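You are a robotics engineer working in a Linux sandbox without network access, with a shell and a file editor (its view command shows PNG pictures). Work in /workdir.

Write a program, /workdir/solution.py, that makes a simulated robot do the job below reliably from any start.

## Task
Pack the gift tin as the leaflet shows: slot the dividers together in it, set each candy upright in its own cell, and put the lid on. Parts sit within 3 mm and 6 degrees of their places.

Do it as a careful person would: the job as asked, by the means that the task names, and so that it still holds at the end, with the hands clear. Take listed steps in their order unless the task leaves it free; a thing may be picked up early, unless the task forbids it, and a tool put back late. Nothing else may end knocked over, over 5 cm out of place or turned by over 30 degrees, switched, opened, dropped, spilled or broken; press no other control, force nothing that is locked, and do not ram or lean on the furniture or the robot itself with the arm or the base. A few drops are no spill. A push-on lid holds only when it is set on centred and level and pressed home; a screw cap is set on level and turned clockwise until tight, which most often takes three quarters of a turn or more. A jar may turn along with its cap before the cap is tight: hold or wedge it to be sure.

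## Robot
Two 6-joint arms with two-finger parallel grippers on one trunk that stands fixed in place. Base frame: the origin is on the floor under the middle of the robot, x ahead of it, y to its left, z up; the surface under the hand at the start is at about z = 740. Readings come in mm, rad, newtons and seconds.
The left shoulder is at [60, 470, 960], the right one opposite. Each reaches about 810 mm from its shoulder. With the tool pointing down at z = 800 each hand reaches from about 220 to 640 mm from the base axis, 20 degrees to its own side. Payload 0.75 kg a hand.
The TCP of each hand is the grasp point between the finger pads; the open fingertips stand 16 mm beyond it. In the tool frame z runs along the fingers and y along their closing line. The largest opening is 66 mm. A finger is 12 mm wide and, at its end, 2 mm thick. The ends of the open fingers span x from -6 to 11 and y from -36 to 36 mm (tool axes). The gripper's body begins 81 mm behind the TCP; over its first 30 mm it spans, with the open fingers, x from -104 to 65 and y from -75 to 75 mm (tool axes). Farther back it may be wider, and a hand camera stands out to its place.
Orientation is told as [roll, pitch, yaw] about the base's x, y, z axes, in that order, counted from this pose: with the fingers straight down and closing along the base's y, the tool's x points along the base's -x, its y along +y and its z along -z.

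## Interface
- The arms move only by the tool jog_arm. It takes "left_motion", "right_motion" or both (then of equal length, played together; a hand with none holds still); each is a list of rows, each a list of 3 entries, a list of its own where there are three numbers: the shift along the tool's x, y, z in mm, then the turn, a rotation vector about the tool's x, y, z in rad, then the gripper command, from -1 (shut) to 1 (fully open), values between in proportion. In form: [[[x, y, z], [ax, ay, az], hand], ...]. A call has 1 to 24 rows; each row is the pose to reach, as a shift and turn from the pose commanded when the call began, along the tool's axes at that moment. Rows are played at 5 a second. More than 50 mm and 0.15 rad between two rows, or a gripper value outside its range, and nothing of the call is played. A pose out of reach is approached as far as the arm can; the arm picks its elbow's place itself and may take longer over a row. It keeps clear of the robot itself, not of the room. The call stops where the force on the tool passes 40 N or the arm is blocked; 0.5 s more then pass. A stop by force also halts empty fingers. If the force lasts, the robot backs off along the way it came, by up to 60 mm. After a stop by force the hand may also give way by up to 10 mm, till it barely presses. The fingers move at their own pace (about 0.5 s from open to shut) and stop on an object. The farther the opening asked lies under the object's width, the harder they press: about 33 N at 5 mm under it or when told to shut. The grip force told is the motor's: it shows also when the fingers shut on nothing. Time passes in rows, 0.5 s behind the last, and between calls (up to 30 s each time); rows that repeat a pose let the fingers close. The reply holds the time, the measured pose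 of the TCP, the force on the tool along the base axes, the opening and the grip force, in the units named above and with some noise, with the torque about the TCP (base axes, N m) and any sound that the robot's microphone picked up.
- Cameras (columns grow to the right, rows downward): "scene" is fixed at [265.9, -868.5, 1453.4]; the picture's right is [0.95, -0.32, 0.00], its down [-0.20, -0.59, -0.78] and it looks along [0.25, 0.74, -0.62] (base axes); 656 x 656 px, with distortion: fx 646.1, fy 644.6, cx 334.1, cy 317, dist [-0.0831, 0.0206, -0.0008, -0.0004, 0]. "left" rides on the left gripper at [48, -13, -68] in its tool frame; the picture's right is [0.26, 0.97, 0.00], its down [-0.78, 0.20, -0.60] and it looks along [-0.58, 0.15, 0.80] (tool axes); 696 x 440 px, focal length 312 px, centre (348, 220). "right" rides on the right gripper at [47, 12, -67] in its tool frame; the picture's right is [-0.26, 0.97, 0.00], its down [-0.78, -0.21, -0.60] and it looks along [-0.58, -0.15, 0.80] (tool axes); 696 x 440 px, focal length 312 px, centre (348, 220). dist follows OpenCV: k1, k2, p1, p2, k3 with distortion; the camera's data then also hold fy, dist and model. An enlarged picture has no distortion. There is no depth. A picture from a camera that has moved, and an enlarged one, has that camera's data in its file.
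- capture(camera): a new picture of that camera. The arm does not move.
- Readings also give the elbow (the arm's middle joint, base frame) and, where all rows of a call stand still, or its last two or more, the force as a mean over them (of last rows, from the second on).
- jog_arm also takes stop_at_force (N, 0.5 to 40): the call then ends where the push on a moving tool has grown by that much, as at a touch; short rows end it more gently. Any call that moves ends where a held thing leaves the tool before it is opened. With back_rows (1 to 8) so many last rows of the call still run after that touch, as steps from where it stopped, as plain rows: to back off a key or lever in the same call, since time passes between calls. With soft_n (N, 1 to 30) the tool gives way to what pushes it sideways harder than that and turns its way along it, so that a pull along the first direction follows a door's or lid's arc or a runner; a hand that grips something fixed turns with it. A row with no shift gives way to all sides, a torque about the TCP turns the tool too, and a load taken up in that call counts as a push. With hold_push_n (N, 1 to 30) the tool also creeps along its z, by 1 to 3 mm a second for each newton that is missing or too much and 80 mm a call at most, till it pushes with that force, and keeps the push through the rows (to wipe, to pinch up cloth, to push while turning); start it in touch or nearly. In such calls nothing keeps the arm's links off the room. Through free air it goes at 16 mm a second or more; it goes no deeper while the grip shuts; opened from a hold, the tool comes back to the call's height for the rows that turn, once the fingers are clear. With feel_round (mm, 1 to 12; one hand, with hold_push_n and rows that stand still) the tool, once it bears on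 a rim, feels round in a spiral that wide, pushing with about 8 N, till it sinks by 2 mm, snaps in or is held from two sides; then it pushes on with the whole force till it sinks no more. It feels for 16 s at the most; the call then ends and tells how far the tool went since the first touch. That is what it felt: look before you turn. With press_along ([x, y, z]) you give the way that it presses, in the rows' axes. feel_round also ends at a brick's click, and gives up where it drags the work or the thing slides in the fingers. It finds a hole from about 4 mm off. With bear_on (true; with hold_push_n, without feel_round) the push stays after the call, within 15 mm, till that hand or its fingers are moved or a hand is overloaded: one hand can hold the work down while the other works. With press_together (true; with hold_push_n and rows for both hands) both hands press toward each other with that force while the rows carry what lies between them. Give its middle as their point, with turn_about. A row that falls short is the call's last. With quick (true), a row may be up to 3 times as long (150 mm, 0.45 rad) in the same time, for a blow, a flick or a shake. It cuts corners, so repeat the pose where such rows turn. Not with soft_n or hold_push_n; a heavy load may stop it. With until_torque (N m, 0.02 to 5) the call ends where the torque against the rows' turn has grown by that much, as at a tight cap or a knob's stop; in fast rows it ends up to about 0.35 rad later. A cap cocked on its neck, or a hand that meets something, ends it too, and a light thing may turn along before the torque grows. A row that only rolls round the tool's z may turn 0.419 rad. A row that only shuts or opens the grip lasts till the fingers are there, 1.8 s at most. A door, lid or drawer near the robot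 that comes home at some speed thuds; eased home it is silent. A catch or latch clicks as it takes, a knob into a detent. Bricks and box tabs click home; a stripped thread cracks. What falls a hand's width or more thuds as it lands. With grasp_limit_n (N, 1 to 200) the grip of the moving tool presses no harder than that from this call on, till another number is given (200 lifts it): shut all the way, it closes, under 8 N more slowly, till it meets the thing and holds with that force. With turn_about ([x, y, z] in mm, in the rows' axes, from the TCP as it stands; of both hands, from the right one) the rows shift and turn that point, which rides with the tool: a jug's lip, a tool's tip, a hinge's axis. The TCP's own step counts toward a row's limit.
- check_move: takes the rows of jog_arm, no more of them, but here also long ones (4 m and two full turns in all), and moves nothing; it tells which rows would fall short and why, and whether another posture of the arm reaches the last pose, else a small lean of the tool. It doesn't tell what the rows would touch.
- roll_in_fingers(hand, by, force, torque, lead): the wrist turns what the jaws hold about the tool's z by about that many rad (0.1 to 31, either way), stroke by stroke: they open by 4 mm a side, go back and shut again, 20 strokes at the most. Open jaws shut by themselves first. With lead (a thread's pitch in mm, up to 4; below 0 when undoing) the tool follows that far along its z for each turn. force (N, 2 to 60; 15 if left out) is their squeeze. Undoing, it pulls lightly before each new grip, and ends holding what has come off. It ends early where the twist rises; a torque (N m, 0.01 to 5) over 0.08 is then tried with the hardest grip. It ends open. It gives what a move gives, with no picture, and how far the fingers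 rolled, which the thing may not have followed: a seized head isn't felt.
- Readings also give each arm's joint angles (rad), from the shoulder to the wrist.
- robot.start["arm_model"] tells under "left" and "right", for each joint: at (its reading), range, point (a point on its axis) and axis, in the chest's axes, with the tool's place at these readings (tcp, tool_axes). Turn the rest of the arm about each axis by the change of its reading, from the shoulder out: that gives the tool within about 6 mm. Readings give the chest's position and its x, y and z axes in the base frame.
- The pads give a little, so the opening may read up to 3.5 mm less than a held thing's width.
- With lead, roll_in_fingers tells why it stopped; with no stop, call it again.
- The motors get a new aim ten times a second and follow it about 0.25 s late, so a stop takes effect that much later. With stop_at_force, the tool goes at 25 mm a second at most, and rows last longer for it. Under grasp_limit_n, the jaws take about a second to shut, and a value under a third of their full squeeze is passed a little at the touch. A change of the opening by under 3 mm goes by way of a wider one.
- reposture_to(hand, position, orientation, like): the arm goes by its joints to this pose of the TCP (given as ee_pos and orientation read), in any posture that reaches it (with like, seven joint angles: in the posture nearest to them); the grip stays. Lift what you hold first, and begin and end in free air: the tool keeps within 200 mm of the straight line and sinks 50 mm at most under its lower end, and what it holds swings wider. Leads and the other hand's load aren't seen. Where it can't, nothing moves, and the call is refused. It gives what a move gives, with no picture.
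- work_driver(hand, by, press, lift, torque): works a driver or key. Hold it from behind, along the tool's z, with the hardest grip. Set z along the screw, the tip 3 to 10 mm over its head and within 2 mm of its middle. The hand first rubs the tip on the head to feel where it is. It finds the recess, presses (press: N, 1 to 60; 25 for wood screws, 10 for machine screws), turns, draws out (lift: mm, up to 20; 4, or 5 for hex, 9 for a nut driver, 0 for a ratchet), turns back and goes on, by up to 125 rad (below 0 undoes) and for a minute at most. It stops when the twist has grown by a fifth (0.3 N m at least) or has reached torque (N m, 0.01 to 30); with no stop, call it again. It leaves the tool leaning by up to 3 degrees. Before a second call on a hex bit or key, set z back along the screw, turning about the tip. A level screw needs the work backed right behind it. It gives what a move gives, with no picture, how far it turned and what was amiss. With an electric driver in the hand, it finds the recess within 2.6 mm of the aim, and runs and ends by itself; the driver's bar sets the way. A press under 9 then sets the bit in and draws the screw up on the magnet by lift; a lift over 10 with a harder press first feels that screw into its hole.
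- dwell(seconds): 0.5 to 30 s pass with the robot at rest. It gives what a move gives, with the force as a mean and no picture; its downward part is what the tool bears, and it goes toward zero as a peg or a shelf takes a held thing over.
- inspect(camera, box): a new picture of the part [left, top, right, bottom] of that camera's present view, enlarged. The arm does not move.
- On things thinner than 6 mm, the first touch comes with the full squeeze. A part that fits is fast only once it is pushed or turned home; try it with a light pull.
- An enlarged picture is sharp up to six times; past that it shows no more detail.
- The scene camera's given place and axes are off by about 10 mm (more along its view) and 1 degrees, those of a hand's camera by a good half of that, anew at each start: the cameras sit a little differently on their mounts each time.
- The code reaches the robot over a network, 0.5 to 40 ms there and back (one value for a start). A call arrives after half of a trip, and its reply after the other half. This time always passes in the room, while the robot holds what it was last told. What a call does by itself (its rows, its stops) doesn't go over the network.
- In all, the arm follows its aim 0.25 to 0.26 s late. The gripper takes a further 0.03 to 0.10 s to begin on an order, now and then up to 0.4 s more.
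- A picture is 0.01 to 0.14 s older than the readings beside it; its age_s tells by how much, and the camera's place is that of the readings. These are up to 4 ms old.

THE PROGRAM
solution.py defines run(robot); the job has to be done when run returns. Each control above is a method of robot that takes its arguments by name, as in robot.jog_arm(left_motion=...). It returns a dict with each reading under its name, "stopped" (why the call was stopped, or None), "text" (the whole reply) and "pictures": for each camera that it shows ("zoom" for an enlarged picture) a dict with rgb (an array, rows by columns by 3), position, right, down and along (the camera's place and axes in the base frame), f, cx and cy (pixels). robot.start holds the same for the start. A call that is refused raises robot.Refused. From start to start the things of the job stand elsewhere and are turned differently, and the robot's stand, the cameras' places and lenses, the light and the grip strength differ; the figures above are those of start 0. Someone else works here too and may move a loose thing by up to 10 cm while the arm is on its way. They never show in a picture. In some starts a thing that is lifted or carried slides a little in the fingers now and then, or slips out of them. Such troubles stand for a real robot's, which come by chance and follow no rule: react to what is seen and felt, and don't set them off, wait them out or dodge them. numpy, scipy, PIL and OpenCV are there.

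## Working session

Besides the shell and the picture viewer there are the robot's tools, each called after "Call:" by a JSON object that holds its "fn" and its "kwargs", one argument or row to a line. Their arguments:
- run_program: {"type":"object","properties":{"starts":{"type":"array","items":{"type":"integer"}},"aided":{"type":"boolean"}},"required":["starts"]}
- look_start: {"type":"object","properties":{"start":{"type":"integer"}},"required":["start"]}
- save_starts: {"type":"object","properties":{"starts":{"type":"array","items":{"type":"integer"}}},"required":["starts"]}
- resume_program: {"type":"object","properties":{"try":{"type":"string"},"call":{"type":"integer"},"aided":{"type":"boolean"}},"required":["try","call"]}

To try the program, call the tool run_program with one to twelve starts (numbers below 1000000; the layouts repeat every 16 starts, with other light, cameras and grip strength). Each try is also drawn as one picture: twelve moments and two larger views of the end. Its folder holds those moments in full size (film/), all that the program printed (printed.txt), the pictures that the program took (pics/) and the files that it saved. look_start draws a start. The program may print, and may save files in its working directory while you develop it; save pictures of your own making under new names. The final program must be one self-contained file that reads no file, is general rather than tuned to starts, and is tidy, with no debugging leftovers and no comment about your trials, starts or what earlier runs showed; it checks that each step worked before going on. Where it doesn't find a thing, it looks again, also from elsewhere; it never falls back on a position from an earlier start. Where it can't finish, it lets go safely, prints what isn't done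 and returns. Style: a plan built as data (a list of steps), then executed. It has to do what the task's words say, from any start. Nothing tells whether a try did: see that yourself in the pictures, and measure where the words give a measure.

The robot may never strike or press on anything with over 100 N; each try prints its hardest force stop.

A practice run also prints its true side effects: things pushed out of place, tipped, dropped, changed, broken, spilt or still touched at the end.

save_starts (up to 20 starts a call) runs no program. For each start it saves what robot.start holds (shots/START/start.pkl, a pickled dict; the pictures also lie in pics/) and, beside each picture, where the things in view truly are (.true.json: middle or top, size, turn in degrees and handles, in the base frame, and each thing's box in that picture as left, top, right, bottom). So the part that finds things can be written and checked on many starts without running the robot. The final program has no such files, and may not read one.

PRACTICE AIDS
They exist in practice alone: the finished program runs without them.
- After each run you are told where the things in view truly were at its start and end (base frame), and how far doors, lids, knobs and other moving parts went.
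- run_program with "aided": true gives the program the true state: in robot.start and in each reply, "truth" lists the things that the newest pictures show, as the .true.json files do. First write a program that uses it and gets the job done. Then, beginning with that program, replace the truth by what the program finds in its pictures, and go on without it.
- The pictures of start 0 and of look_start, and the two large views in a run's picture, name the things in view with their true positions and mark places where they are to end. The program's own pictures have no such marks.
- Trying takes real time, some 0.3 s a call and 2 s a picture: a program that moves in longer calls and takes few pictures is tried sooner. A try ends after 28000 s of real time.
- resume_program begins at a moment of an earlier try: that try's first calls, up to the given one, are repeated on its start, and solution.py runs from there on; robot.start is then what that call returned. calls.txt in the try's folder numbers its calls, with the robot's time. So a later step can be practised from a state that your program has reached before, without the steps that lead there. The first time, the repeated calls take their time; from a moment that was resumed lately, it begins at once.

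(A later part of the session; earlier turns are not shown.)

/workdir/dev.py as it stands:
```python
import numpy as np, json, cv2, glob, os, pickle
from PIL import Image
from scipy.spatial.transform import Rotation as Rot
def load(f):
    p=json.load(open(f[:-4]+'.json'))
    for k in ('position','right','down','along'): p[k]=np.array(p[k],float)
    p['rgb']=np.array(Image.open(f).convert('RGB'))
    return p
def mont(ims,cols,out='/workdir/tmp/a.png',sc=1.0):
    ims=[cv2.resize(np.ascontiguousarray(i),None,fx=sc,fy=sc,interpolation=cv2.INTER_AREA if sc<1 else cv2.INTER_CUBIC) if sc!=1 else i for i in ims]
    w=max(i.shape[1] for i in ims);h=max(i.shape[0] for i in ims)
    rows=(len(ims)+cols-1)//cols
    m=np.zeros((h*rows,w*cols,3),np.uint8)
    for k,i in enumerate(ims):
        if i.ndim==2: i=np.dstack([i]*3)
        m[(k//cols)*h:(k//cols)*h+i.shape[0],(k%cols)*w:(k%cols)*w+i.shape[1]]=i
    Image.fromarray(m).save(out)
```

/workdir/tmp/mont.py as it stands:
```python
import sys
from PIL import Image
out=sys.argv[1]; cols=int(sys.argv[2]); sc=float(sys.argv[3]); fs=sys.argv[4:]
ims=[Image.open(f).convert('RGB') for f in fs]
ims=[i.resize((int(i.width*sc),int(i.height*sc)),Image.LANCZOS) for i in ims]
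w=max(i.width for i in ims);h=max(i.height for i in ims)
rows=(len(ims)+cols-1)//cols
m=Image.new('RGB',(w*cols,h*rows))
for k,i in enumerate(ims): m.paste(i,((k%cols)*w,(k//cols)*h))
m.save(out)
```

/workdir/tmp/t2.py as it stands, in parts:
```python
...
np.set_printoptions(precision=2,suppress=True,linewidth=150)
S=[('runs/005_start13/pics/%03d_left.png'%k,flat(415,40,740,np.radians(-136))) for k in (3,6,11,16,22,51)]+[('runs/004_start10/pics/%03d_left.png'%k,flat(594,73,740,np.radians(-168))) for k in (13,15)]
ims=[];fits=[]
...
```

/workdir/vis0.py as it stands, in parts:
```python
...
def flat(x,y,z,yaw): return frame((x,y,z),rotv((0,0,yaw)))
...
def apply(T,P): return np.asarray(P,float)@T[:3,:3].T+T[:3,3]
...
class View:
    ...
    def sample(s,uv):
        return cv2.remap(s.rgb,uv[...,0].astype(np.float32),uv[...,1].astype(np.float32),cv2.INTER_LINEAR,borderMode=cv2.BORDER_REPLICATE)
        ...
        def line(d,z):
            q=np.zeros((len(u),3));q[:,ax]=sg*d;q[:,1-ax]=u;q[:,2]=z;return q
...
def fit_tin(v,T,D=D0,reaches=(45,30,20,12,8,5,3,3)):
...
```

```bash
cd /workdir; cat vis0.py; cat solution.py; cat tmp/t4.py
```

```text
import numpy as np, cv2
from scipy.spatial.transform import Rotation as Rot
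def rotv(v): return cv2.Rodrigues(np.asarray(v,float))[0]
def frame(p=(0,0,0),R=None):
    T=np.eye(4);T[:3,3]=p
    if R is not None:T[:3,:3]=R
    return T
def flat(x,y,z,yaw): return frame((x,y,z),rotv((0,0,yaw)))
def nudge(x): return frame(x[:3],rotv(x[3:6]))
def apply(T,P): return np.asarray(P,float)@T[:3,:3].T+T[:3,3]
inv=np.linalg.inv
class View:
    def __init__(s,pic):
        rgb=pic['rgb']; s.f,s.c=float(pic['f']),np.array([pic['cx'],pic['cy']],float)-0.5
        if pic.get('dist') is not None:
            K=np.array([[s.f,0,s.c[0]],[0,pic.get('fy',s.f),s.c[1]],[0,0,1]]);K2=K.copy();K2[1,1]=s.f
            rgb=cv2.undistort(rgb,K,np.array(pic['dist'],float),None,K2)
        s.rgb=rgb.astype(np.float32); s.h,s.w=rgb.shape[:2]
        u,_,vt=np.linalg.svd(np.column_stack([pic['right'],pic['down'],pic['along']]))
        s.T=frame(pic['position'],u@vt)
    def px(s,P): return s.c+s.f*P[...,:2]/np.maximum(P[...,2:],1e-3)
    def sample(s,uv):
        return cv2.remap(s.rgb,uv[...,0].astype(np.float32),uv[...,1].astype(np.float32),cv2.INTER_LINEAR,borderMode=cv2.BORDER_REPLICATE)
def redness(a): return (a[...,0]-2*a[...,1]+a[...,2])/(a.sum(-1)+30)
def seek(v,uv,n,reach,feat,minstep):
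    t=np.arange(-reach-3,reach+3.01,0.5)
    prof=v.sample(uv[:,None]+t[None,:,None]*n[:,None])
    prof=(prof+v.sample(uv[:,None]+t[None,:,None]*n[:,None]+n[:,None,::-1]*[1,-1])+v.sample(uv[:,None]+t[None,:,None]*n[:,None]-n[:,None,::-1]*[1,-1]))/3
    F=feat(prof)
    g=F[:,12:]*0; g=(F[:,3:-9]-F[:,9:-3]); tt=t[6:-6]
    dark=np.minimum(prof.max(-1)[:,12:],prof.max(-1)[:,:-12])
    sc=np.minimum(g,3*minstep)*(1-0.5*(tt/reach)**2)+0.05*g
    k=sc.argmax(1); i=np.arange(len(k))
    ok=g[i,k]>minstep
    K=k[:,None]+6+np.arange(-5,6); loc=prof[i[:,None],K]
    d=loc[:,2]-loc[:,8]; y=np.einsum('nkc,nc->nk',loc,d); gy=y[:,:-2]-y[:,2:]
    j=gy[:,1:-1].argmax(1)+1
    a,b,c=gy[i,j-1],gy[i,j],gy[i,j+1]
    off=tt[k]+0.5*(j-4+np.clip(0.5*(a-c)/np.minimum(a-2*b+c,-1e-6),-1,1))
    return off,ok
def tin_edges(cam,D):
    A,B,H,W,Z=D
    P=[];O=[];L=[]
    for ax,sg in ((0,1),(0,-1),(1,1),(1,-1)):
        h,l=(A,B) if ax==0 else (B,A)
        u=np.linspace(-l+10,l-10,40)
        def line(d,z):
            q=np.zeros((len(u),3));q[:,ax]=sg*d;q[:,1-ax]=u;q[:,2]=z;return q
        out=np.zeros(3);out[ax]=sg
        c=cam[ax]*sg
        if c<h-W-3:
            P+=[line(h,H),line(h-W,Z)];O+=[line(h+1,H),line(h-W-1,Z)];L+=[0,1]
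        elif c>h+3:
            P+=[line(h-W,H)];O+=[line(h-W-1,H)];L+=[2]
    return np.vstack(P),np.vstack(O),np.repeat(L,40)
def normals(v,T,P,O,tang):
    uv=v.px(apply(T,P)); t=v.px(apply(T,P+tang))-uv; t/=np.linalg.norm(t,axis=1,keepdims=True)+1e-9
    n=t[:,::-1]*[1,-1]; n*=np.sign(((v.px(apply(T,O))-uv)*n).sum(1))[:,None]
    return uv,n
D0=np.array([90.,82,42,2,3])
def fit_tin(v,T,D=D0,reaches=(45,30,20,12,8,5,3,3)):
    T0=T.copy()
    for reach in reaches:
        cam=inv(T)[:3,3]
        P,O,L=tin_edges(cam,D); tang=np.cross(O-P,[0,0,1])
        uv,n=normals(v,T,P,O,tang)
        off,ok=seek(v,uv,n,reach,redness,0.05)
        e=uv+off[:,None]*n
        ok&=(uv>3).all(1)&(uv<[v.w-4,v.h-4]).all(1)&(v.sample((e+4*n)[None])[0].max(-1)>75)
        for it in range(4):
            res=lambda x:((v.px(apply(T@nudge(x),P))-e)*n).sum(1)
            r=res(np.zeros(6)); J=np.column_stack([(res(d)-r)/d.sum() for d in np.diag([.01]*3+[1e-4]*3)])
            w=ok/(1+(r/max(reach/6,0.4))**2)**2
            Hs=J.T@(J*w[:,None])+np.diag([.01]*3+[300]*3)*reach
            T=T@nudge(-np.linalg.solve(Hs,J.T@(w*r)))
    return T,dict(P=P,e=e,n=n,ok=ok&(abs(r)<2),L=L,r=r,cam=cam,uv=uv)
import sys; sys.path.insert(0,'/workdir')
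import pickle
from kin0 import *
def tool(p,yaw,lean=0): return frame(p,rotv((0,0,np.radians(yaw)))@rotv((0,-np.radians(lean),0))@R0)
def run(robot):
  out=[]
  for h,sg in (('left',1),('right',-1)):
    S=dict(cmd=read_pose(robot.start,h),q=read_q(robot.start,h),g=-1.)
    def play(Ts,**k):
        I=inv(S['cmd']); rows=[[(I@T)[:3,3].tolist(),cv2.Rodrigues((I@T)[:3,:3])[0].ravel().tolist(),S['g']] for T in Ts]
        r=robot.jog_arm(**{h+'_motion':rows},**k); S['cmd']=Ts[-1]
        P=read_pose(r,h); S['P']=P; S['q']=refine(h,P,read_q(r,h)); S['qc']=refine(h,S['cmd'],S['q'])
    def line(T,step=30,**k):
        A=S['cmd'];d=diff(T,A);n=int(max(1,np.ceil(np.linalg.norm(d[:3])/step),np.ceil(np.linalg.norm(d[3:])/.13)))
        play([frame(A[:3,3]+d[:3]*i/n,rotv(d[3:]*i/n)@A[:3,:3]) for i in range(1,n+1)],**k)
    if h=='left': robot.jog_arm(right_motion=[[[0,-20.*i,0],[0,0,0],1] for i in range(1,6)])
    else: S['cmd']=S['cmd']@frame((0,-100,0))
    rng=np.random.default_rng(2)
    for trial in range(24):
        mode='ABCD'[trial%4]
        T=tool([340,sg*20,850]+rng.uniform(-15,15,3),sg*rng.uniform(-60,0),rng.uniform(0,10))
        line(frame(rng.uniform(-20,20,3)+[0,0,40])@T,step=45); line(T)
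        E=[diff(T,S['P'])]
        qt=refine(h,T,S['q'])
        up=np.array([3,10,4,4,3,4])*1e-3; dn=np.array([3,25,6,4,3,4])*1e-3
        for it in range(8):
            e=qt-S['q']; lag=S['qc']-S['q']
            if mode=='A': play([fk(h,S['qc']+e)])
            elif mode in 'BD':
                J=jac(h,S['q'])/np.array([.5,.5,.8,.006,.006,.004])[:,None]
                e=np.linalg.solve(J.T@J+np.eye(6)/.008**2,J.T@J@e)
                act=np.linalg.norm(J*e,axis=0)>0.5
                want=np.where(e>0,np.maximum(lag,0.7*up),np.minimum(lag,-0.7*dn))
                qc=np.where(act,S['q']+want+e*(0.8 if it<3 else 0.6),S['qc'])
                if mode=='B': play([fk(h,qc)])
                else: play([fk(h,qc),fk(h,qc),fk(h,(qc+S['q']+e)/2)])
            else:
                if it==0: mid=qt+(up-dn)/2
                else: mid=mid+0.7*e
                a=(up+dn)/2*1.3
                play([fk(h,mid+a*k) for k in (1,-1,.85,-.85,.7,-.7,.5,-.5,0)])
            E.append(diff(T,S['P']))
        out.append((h,mode,np.array(E)))
    line(tool([300,sg*300,950],0))
  pickle.dump(out,open('log.pkl','wb'))
import sys; sys.path.insert(0,'/workdir')
from dev import *; from kin0 import *
from scipy.optimize import least_squares
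np.set_printoptions(precision=2,suppress=True,linewidth=170)
D=np.array([91,83,42,3,4.])
out=pickle.load(open('tmp/cal.pkl','rb'))
for s,log in out.items():
  for h in ('left','right'):
    E=[e for e in log if e['h']==h and e['tag']!='g']
    M=[inv(e['P'])@e['vT'] for e in E]; M0=frame(np.mean([m[:3,3] for m in M],0),Rot.from_matrix([m[:3,:3] for m in M]).mean().as_matrix())
    qp=E[0]['q']
    for e in E:
        e['qq']=refine(h,e['vT']@inv(M0),e['q']); e['g']=grav(h,e['qq']); e['qc']=refine(h,frame(e['cp'],e['cR']),e['q'])
        e['dir']=np.clip((e['qc']-e['qq'])/0.003,-1,1)
    def cam(x,e):
        q=e['qq']+x[:6]/57.3+x[6:12]*e['g']/57.3+x[24:30]*e['dir']/57.3
        return fk(h,q)@frame(x[12:15])@M0@nudge(np.r_[0,0,0,x[15:18]/57.3])
    def Wt(x,e): return e['W']@nudge(np.r_[x[18:21],x[21:24]/57.3])
    def res(x,sg,full=False):
        o=np.array([diff(inv(cam(x,e))@Wt(x,e),e['T']) for e in E])*[1,1,1,57.3,57.3,57.3]
        if full: return o
        return np.r_[(o/[.4,.4,.5,.2,.2,.15]).ravel(),x/sg]
    for name,sg in (('off',np.r_[[3]*6,[1e-3]*6,[5]*3,[1]*3,.5,.5,.3,.01,.01,.4,[1e-3]*6]),('off+g',np.r_[[3]*6,[1]*6,[5]*3,[1]*3,.5,.5,.3,.01,.01,.4,[1e-3]*6]),('all',np.r_[[3]*6,[1]*6,[5]*3,[1]*3,5,5,3,1,1,1,[.2]*6])):
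        r=least_squares(res,np.zeros(30),args=(sg,),loss='soft_l1',x_scale=sg,max_nfev=25)
        o=res(r.x,sg,True)
        print(s,h,name,'mad',np.median(abs(o[:24]),0)*1.48,'\n    off',r.x[:6],'g',r.x[6:12],'mount',r.x[12:18],'\n    W',r.x[18:24],'bl',r.x[24:])
        if name=='off':
            for e in E: e['T'],e['I']=fit_tin(View(e['pic']),inv(cam(r.x,e))@Wt(r.x,e),D,(10,6,4,3,3))
        for e in E: e['x']=r.x
pickle.dump(out,open('tmp/cal2.pkl','wb'))
```

View /workdir/start0/pics/000_scene.png

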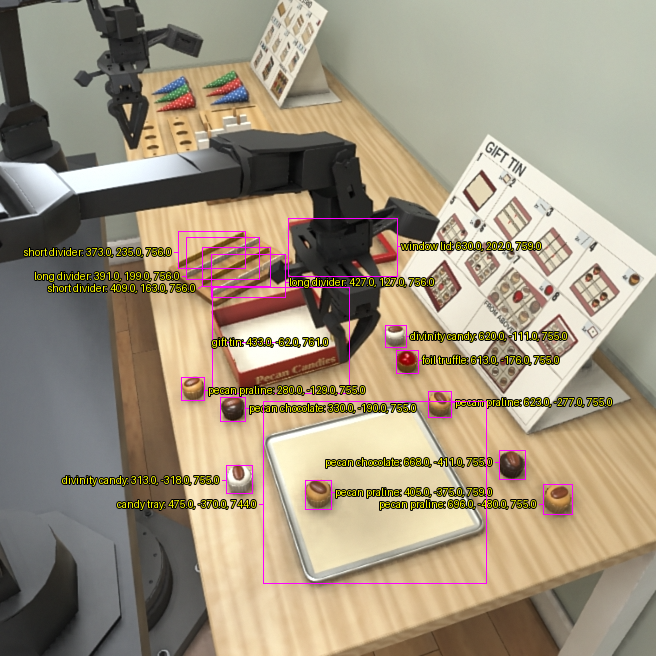

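```bash
cd /workdir; ls runs/005_start13/pics | grep png | tr '\n' ' '; python tmp/mont.py tmp/a.png 3 0.6 $(ls runs/005_start13/pics/0{07,08,09,10,11,12,13,14,15,16,17,18}_*.png); python tmp/mont.py tmp/b.png 3 0.6 $(ls runs/005_start13/pics/0{28,29,30,31,32,33,34,35,36,45,46,47}_*.png); cat runs/005_start13/printed.txt | head -50; cat shots/13/pics/000_scene.true.json | head -c 3000
```

```text
000_left.png 000_right.png 000_scene.png 003_left.png 006_left.png 007_zoom.png 008_zoom.png 009_zoom.png 011_left.png 012_zoom.png 013_zoom.png 014_zoom.png 016_left.png 017_zoom.png 018_zoom.png 019_zoom.png 022_left.png 023_zoom.png 024_zoom.png 025_zoom.png 028_left.png 029_zoom.png 030_zoom.png 031_zoom.png 034_left.png 035_zoom.png 036_zoom.png 037_zoom.png 040_left.png 041_zoom.png 042_zoom.png 043_zoom.png 045_left.png 046_zoom.png 047_zoom.png 048_zoom.png 051_left.png 053_left.png 055_left.png 057_left.png 058_scene.png 060_left.png 063_left.png 066_left.png clock: 32.9
left_ee_pos: [360.0, 97.3, 780.4]
left_orientation: [-0.014, 0.0, 0.762]
left_wrist_force: [0.2, 0.7, 6.2]
left_mean force: [-0.02, 1.03, 5.21]
left_wrist_torque: [-0.06, 0.26, -0.17]
left_gripper_width: 2.5
left_grasp_force: 32.7
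left_joint angles: [0.894, 0.674, 0.0, 1.531, 0.0, 0.923, 1.656]
left_elbow: [205.3, 286.2, 1159.7]
right_ee_pos: [301.8, -300.1, 997.1]
right_orientation: [0.0, 0.002, 0.345]
right_wrist_force: [0.1, 0.5, -1.3]
right_mean force: [1.28, 0.95, -0.31]
right_wrist_torque: [0.03, 0.02, 0.01]
right_gripper_width: 65.9
right_grasp_force: 0.0
right_joint angles: [0.613, -0.183, 0.0, 1.984, 0.0, 1.342, 0.265]
right_elbow: [62.1, -466.5, 1266.0]
left joints allow a turn about the tool's z of: [4.712, -1.396]
chest position: [-0.1, -0.1, 959.9]
chest axes: [[1.0, 0.0, 0.0001], [0.0, 1.0, 0.0], [-0.0001, 0.0, 1.0]]
clock: 34.2
left_ee_pos: [353.7, 104.2, 782.8]
left_orientation: [0.031, -0.004, 0.769]
left_wrist_force: [2.8, -1.9, -5.6]
left_mean force: [1.77, -3.01, -4.67]
left_wrist_torque: [0.05, 0.07, -0.04]
left_gripper_width: 2.7
left_grasp_force: 33.4
left_joint angles: [0.894, 0.668, 0.0, 1.531, 0.0, 0.976, 1.662]
left_elbow: [206.2, 289.3, 1159.7]
right_ee_pos: [301.8, -300.2, 997.2]
right_orientation: [0.0, 0.002, 0.345]
right_wrist_force: [0.9, 0.8, -0.3]
right_mean force: [1.05, 0.78, -0.51]
right_wrist_torque: [0.0, -0.01, 0.0]
right_gripper_width: 65.9
right_grasp_force: 0.1
right_joint angles: [0.613, -0.183, 0.0, 1.984, 0.0, 1.342, 0.265]
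right_elbow: [62.1, -466.5, 1266.0]
left joints allow a turn about the tool's z of: [4.712, -1.396]
chest position: [0.0, -0.1, 959.9]
chest axes: [[1.0, 0.0, 0.0], [0.0, 1.0, 0.0], [0.0, 0.0, 1.0]]
clock: 37.4
left_ee_pos: [448.4, 115.0, 800.4]
left_orientation: [-0.005, 0.002, 0.068]
left_wrist_force: [-3.9, 4.2, -1.1]
left_mean force: [-4.49, 4.31, -1.43]
left_wrist_torque: [0.13, -0.01, 0.04]
{"time_s": 0.0, "things": [{"name": "gift tin", "centre": [415.0, 40.0, 761.0], "size": [182.0, 166.0, 42.0], "yaw": -136.0, "tilt": 0, "foot_top_z": [740.0, 782.0], "box": [124, 201, 294, 328]}, {"name": "short divider", "centre": [390.0, 330.0, 756.0], "size": [158.0, 2.0, 20.0], "yaw": -2.0, "tilt": 0, "foot_top_z": [746.0, 766.0], "box": [86, 150, 183, 178]}, {"name": "long divider", "centre": [389.0, 290.0, 756.0], "size": [174.0, 2.0, 20.0], "yaw": -2.0, "tilt": 0, "foot_top_z": [746.0, 766.0], "box": [86, 161, 192, 192]}, {"name": "short divider", "centre": [387.0, 250.0, 756.0], "size": [158.0, 2.0, 20.0], "yaw": -2.0, "tilt": 0, "foot_top_z": [746.0, 766.0], "box": [97, 174, 197, 205]}, {"name": "long divider", "centre": [386.0, 210.0, 756.0], "size": [174.0, 2.0, 20.0], "yaw": -2.0, "tilt": 0, "foot_top_z": [746.0, 766.0], "box": [97, 186, 211, 220]}, {"name": "pecan praline", "centre": [292.0, -255.0, 755.0], "size": [35.0, 35.0, 30.0], "yaw": -29.0, "tilt": 0, "foot_top_z": [740.0, 769.0], "box": [185, 438, 219, 473]}, {"name": "divinity candy", "centre": [657.0, -193.0, 755.0], "size": [35.0, 35.0, 30.0], "yaw": 66.0, "tilt": 0, "foot_top_z": [740.0, 769.0], "box": [444, 302, 471, 332]}, {"name": "pecan chocolate", "centre": [621.0, -78.0, 755.0], "size": [35.0, 35.0, 30.0], "yaw": 102.0, "tilt": 0, "foot_top_z": [740.0, 769.0], "box": [375, 260, 400, 287]}, {"name":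 "pecan praline", "centre": [479.0, -422.0, 755.0], "size": [35.0, 35.0, 30.0], "yaw": 32.0, "tilt": 0, "foot_top_z": [740.0, 769.0], "box": [420, 491, 455, 529]}, {"name": "foil truffle", "centre": [655.0, -295.0, 755.0], "size": [35.0, 35.0, 30.0], "yaw": 57.0, "tilt": 0, "foot_top_z": [740.0, 769.0], "box": [489, 355, 518, 386]}, {"name": "pecan praline", "centre": [296.0, -123.0, 755.0], "size": [35.0, 35.0, 30.0], "yaw": -41.0, "tilt": 0, "foot_top_z": [740.0, 769.0], "box": [151, 358, 181, 388]}, {"name": "pecan chocolate", "centre": [541.0, -197.0, 759.0], "size": [35.0, 35.0, 30.0], "yaw": 71.0, "tilt": 0, "foot_top_z": [744.0, 773.0], "box": [365, 329, 394, 360]}, {"name": "divinity candy", "centre": [386.0, -428.0, 755.0], "size": [35.0, 35.0, 30.0], "yaw": 48.0, "tilt": 0, "foot_top_z": [740.0, 769.0], "box": [341, 532, 377, 572]}, {"name": "pecan praline", "centre": [660.0, -359.0, 755.0], "size": [35.0, 35.0, 30.0], "yaw": -72.0, "tilt": 0, "foot_top_z": [740.0, 769.0], "box": [524, 389, 556, 421]}, {"name": "window lid", "centre": [655.0, 314.0, 759.0], "size": [188.0, 172.0, 38.0], "yaw": 60.0, "tilt": 0, "foot_top_z": [740.0, 778.0], "box": [232, 110, 342, 174]}, {"name": "candy tray", "centre": [477.0, -260.0, 744.0], "size": [235.0, 235.0, 9.0], "yaw": -91.0, "tilt": 0, "foot_top_z": [740.0, 749.0], "box": [229, 313, 497, 521]}]}ls: cannot access 'runs/005_start13/pics/010_*.png': No such file or directory
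ls: cannot access 'runs/005_start13/pics/015_*.png': No such file or directory
ls: cannot access 'runs/005_start13/pics/032_*.png': No such file or directory
ls: cannot access 'runs/005_start13/pics/033_*.png': No such file or directory
```

View /workdir/tmp/a.png

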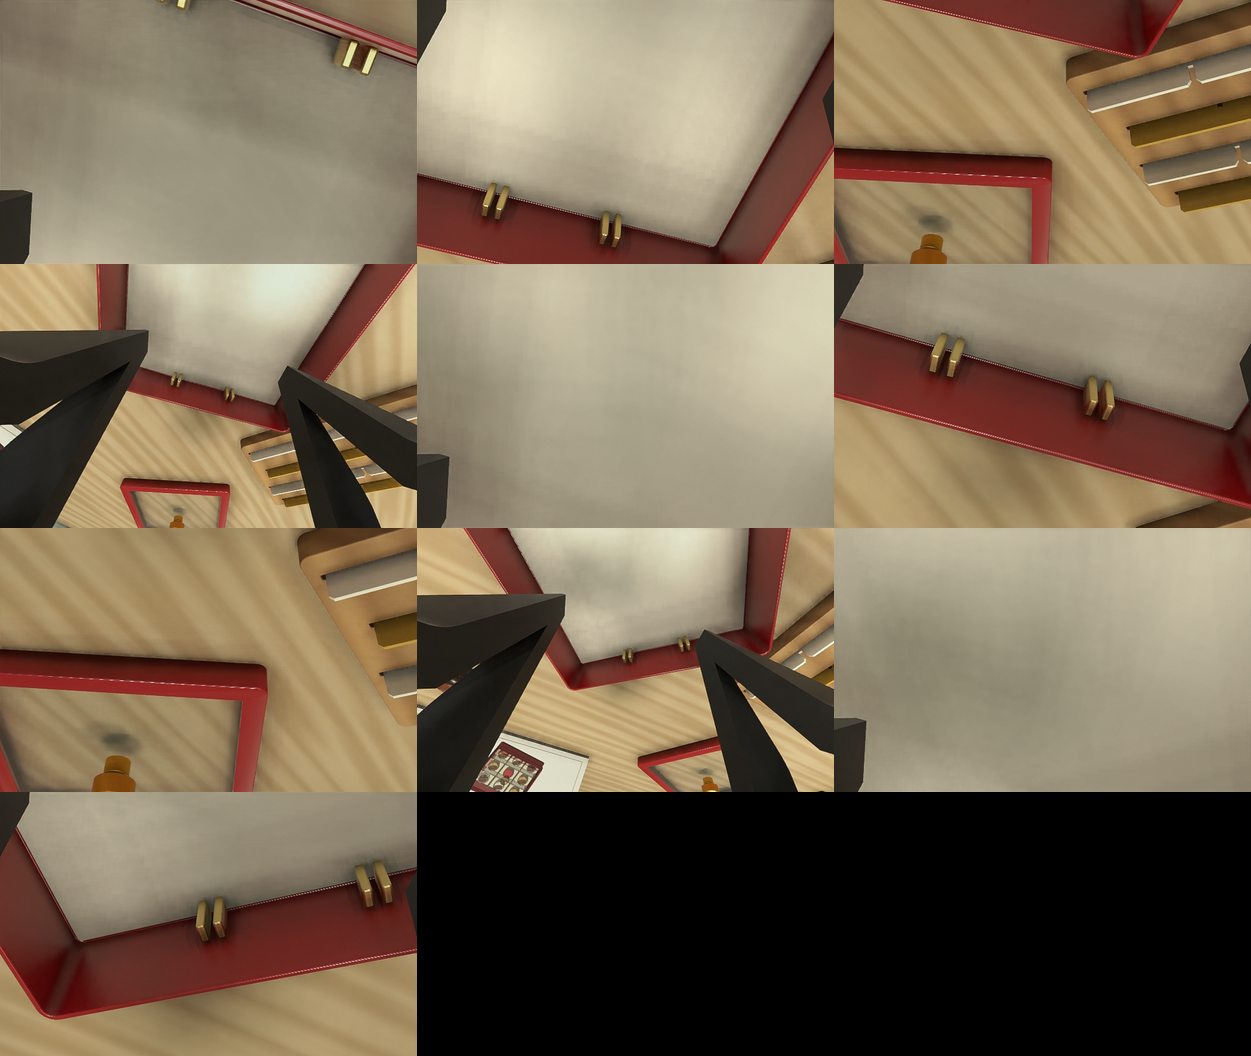

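View /workdir/tmp/b.png

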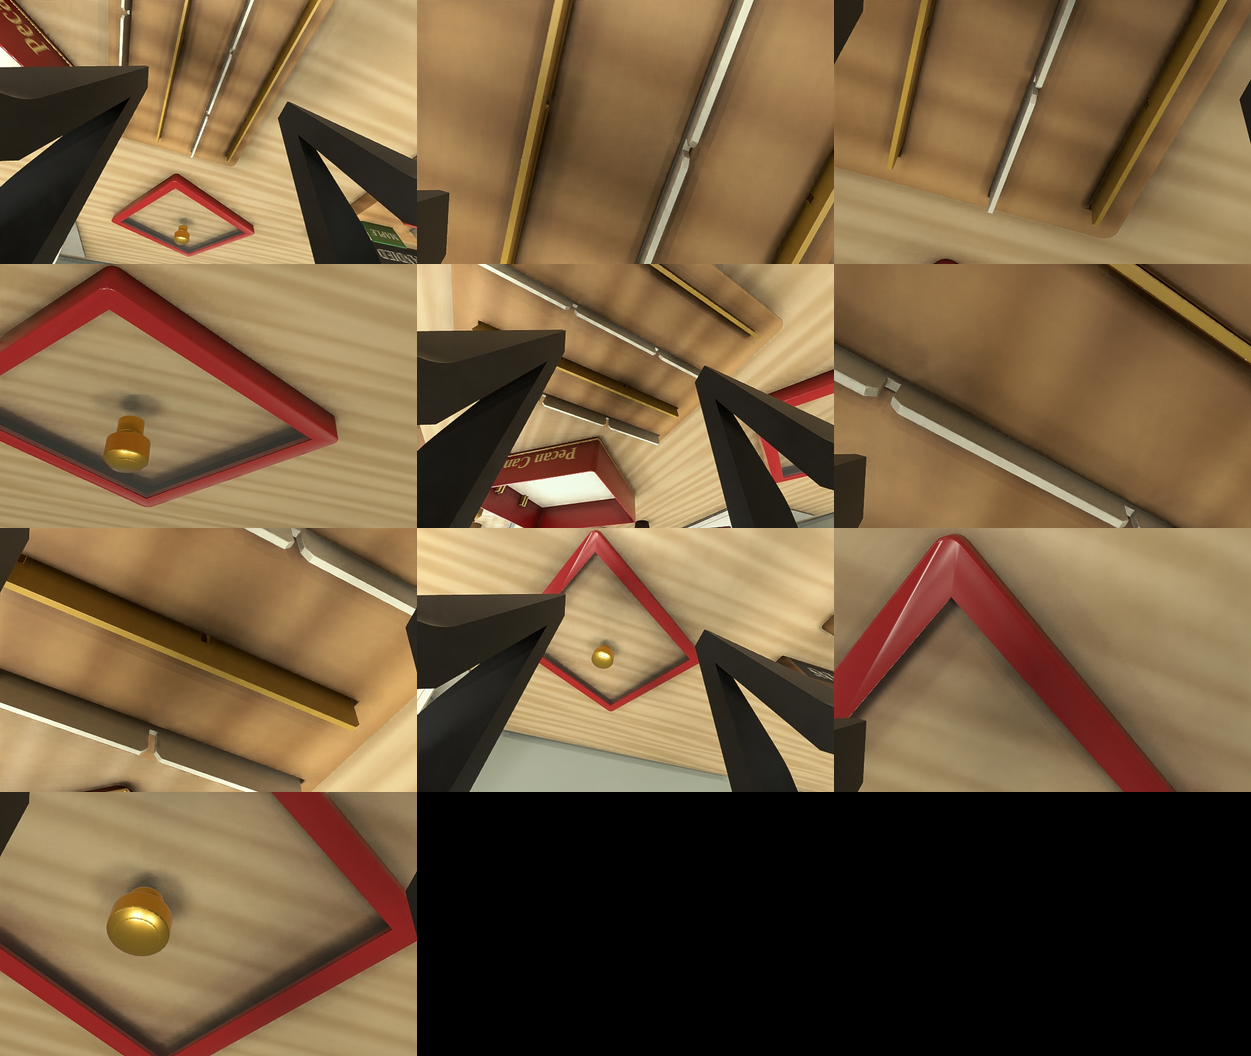

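```bash
cd /workdir; cat > tmp/g1.py <<'E'
import sys; sys.path.insert(0,'/workdir')
from dev import *; from kin0 import *
np.set_printoptions(precision=2,suppress=True,linewidth=170)
D=np.array([91,83,42,3,4.])
W=flat(415,40,740,np.radians(-136))
d='runs/005_start13/pics/'
def ortho(v,T,o,a,b,na,nb,s):
    i,j=np.meshgrid(np.arange(na),np.arange(nb))
    P=np.array(o)+i[...,None]*np.array(a)*s+j[...,None]*np.array(b)*s
    return v.sample(v.px(apply(T,P))).astype(np.uint8)
def grid(im,o0,o1,s,sa=1,sb=1,step=5):
    im=im.copy()
    for k in range(-200,200,step):
        x=int(round((k-o0)*sa/s)); y=int(round((k-o1)*sb/s))
        if 0<=x<im.shape[1]: cv2.line(im,(x,0),(x,8),(0,255,255),1); cv2.putText(im,str(k),(x-8,20),0,.35,(0,255,255),1); im[::6,x]=(0,255,255)
        if 0<=y<im.shape[0]: cv2.line(im,(0,y),(8,y),(0,255,255),1); cv2.putText(im,str(k),(10,y+4),0,.35,(0,255,255),1); im[y,::6]=(0,255,255)
    return im
if __name__=='__main__':
  ims=[]
  for n,z in ((6,8),(11,13),(16,18)):
    v=View(load(d+'%03d_left.png'%n)); T,I=fit_tin(v,inv(v.T)@W,D); print(I['ok'].sum(),np.std(I['r'][I['ok']]),inv(T)[:3,3])
    vz=View(load(d+'%03d_zoom.png'%z)); Tz=inv(vz.T)@v.T@T
    sg=np.sign((inv(T)[:3,2])[0]); 
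    for xx in (88,84,82):
        ims.append(grid(ortho(vz,Tz,(sg*xx,-45,32),(0,1,0),(0,0,-1),450,170,.2),-45,32,.2,1,-1))
  mont(ims,3)
E
python tmp/g1.py
```

```text
214 0.49866287809896614 [ 84.38  10.21 194.46]
129 0.49176279438030585 [ 10.49  14.5  168.15]
133 0.49954539560120104 [ 12.17 -10.65 162.29]
```

View /workdir/tmp/a.png

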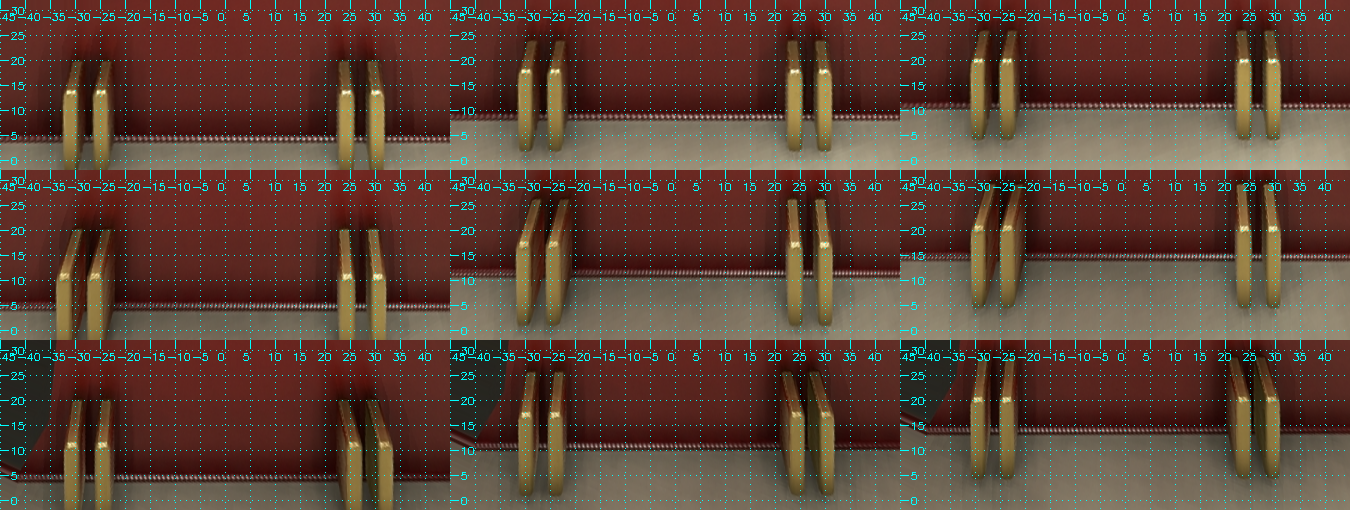

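```bash
cd /workdir; python tmp/mont.py tmp/a.png 4 0.55 $(for s in 0 1 2 3 4 5 6 7 8 9 10 11 12 13 14 15; do echo shots/$s/pics/000_scene.png; done); ls runs/007_start5/pics | grep png | tr '\n' ' '; python - <<'E'
import pickle
L=pickle.load(open('/workdir/runs/007_start5/log.pkl','rb'))
print(len(L)); 
for i,e in enumerate(L): print(i,{k:(v if isinstance(v,(str,int,float)) else '') for k,v in e.items()})
E
```

```text
000_left.png 000_right.png 000_scene.png 004_right.png 005_zoom.png 008_right.png 009_zoom.png 013_right.png 014_zoom.png 017_right.png 019_zoom.png 022_right.png 023_zoom.png 030_right.png 031_zoom.png 034_right.png 035_zoom.png 039_right.png 040_zoom.png 043_right.png 047_right.png 053_right.png 054_zoom.png 057_right.png 058_zoom.png 062_right.png 063_zoom.png 068_right.png 069_zoom.png 072_right.png 073_zoom.png 077_right.png 078_zoom.png 082_right.png 083_zoom.png 087_right.png 088_zoom.png 091_right.png 092_zoom.png 096_right.png 100_right.png 2Traceback (most recent call last):
  File "<stdin>", line 4, in <module>
AttributeError: 'list' object has no attribute 'items'
```

View /workdir/tmp/a.png

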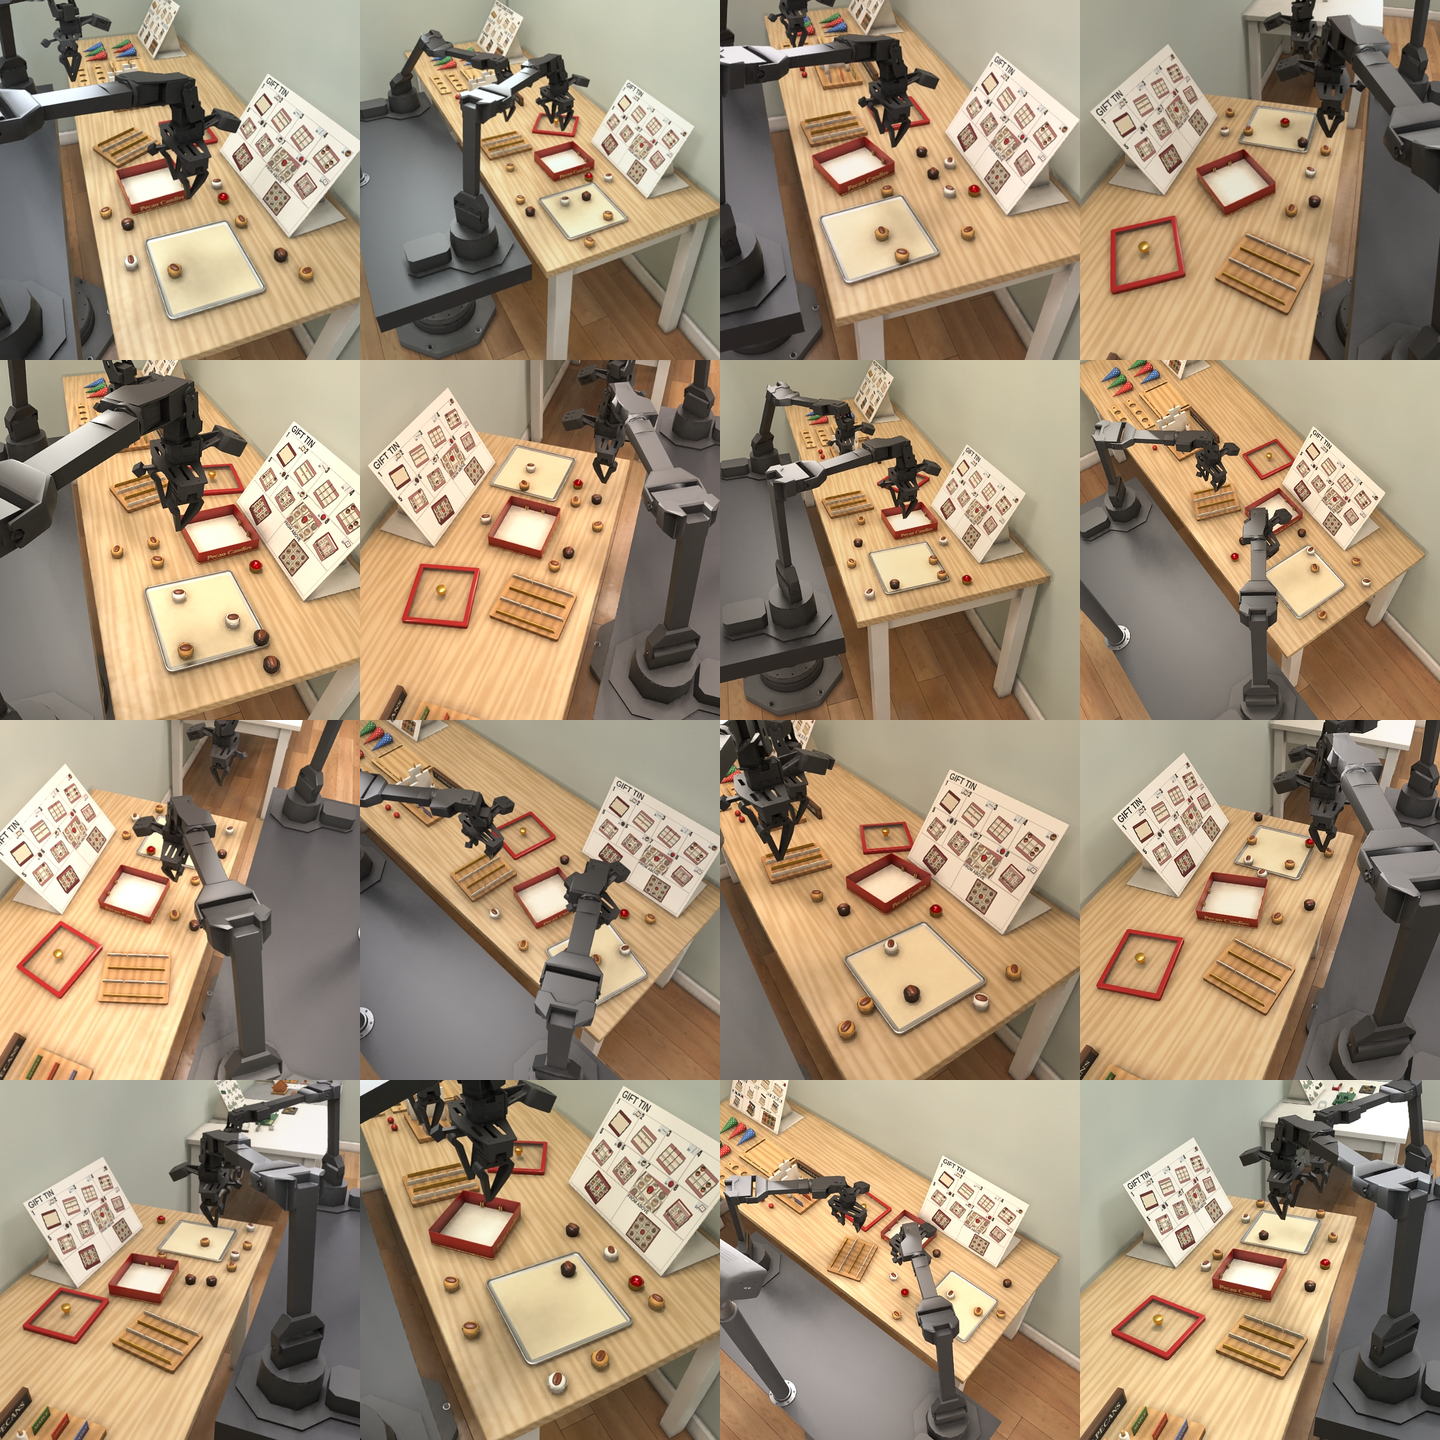

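```bash
cd /workdir; python tmp/mont.py tmp/a.png 4 0.5 $(for n in 005_zoom 014_zoom 031_zoom 035_zoom 053_right 054_zoom 058_zoom 063_zoom 068_right 069_zoom 073_zoom 078_zoom 083_zoom 088_zoom 092_zoom 096_right; do echo runs/007_start5/pics/$n.png; done)
```

```text
(no output)
```

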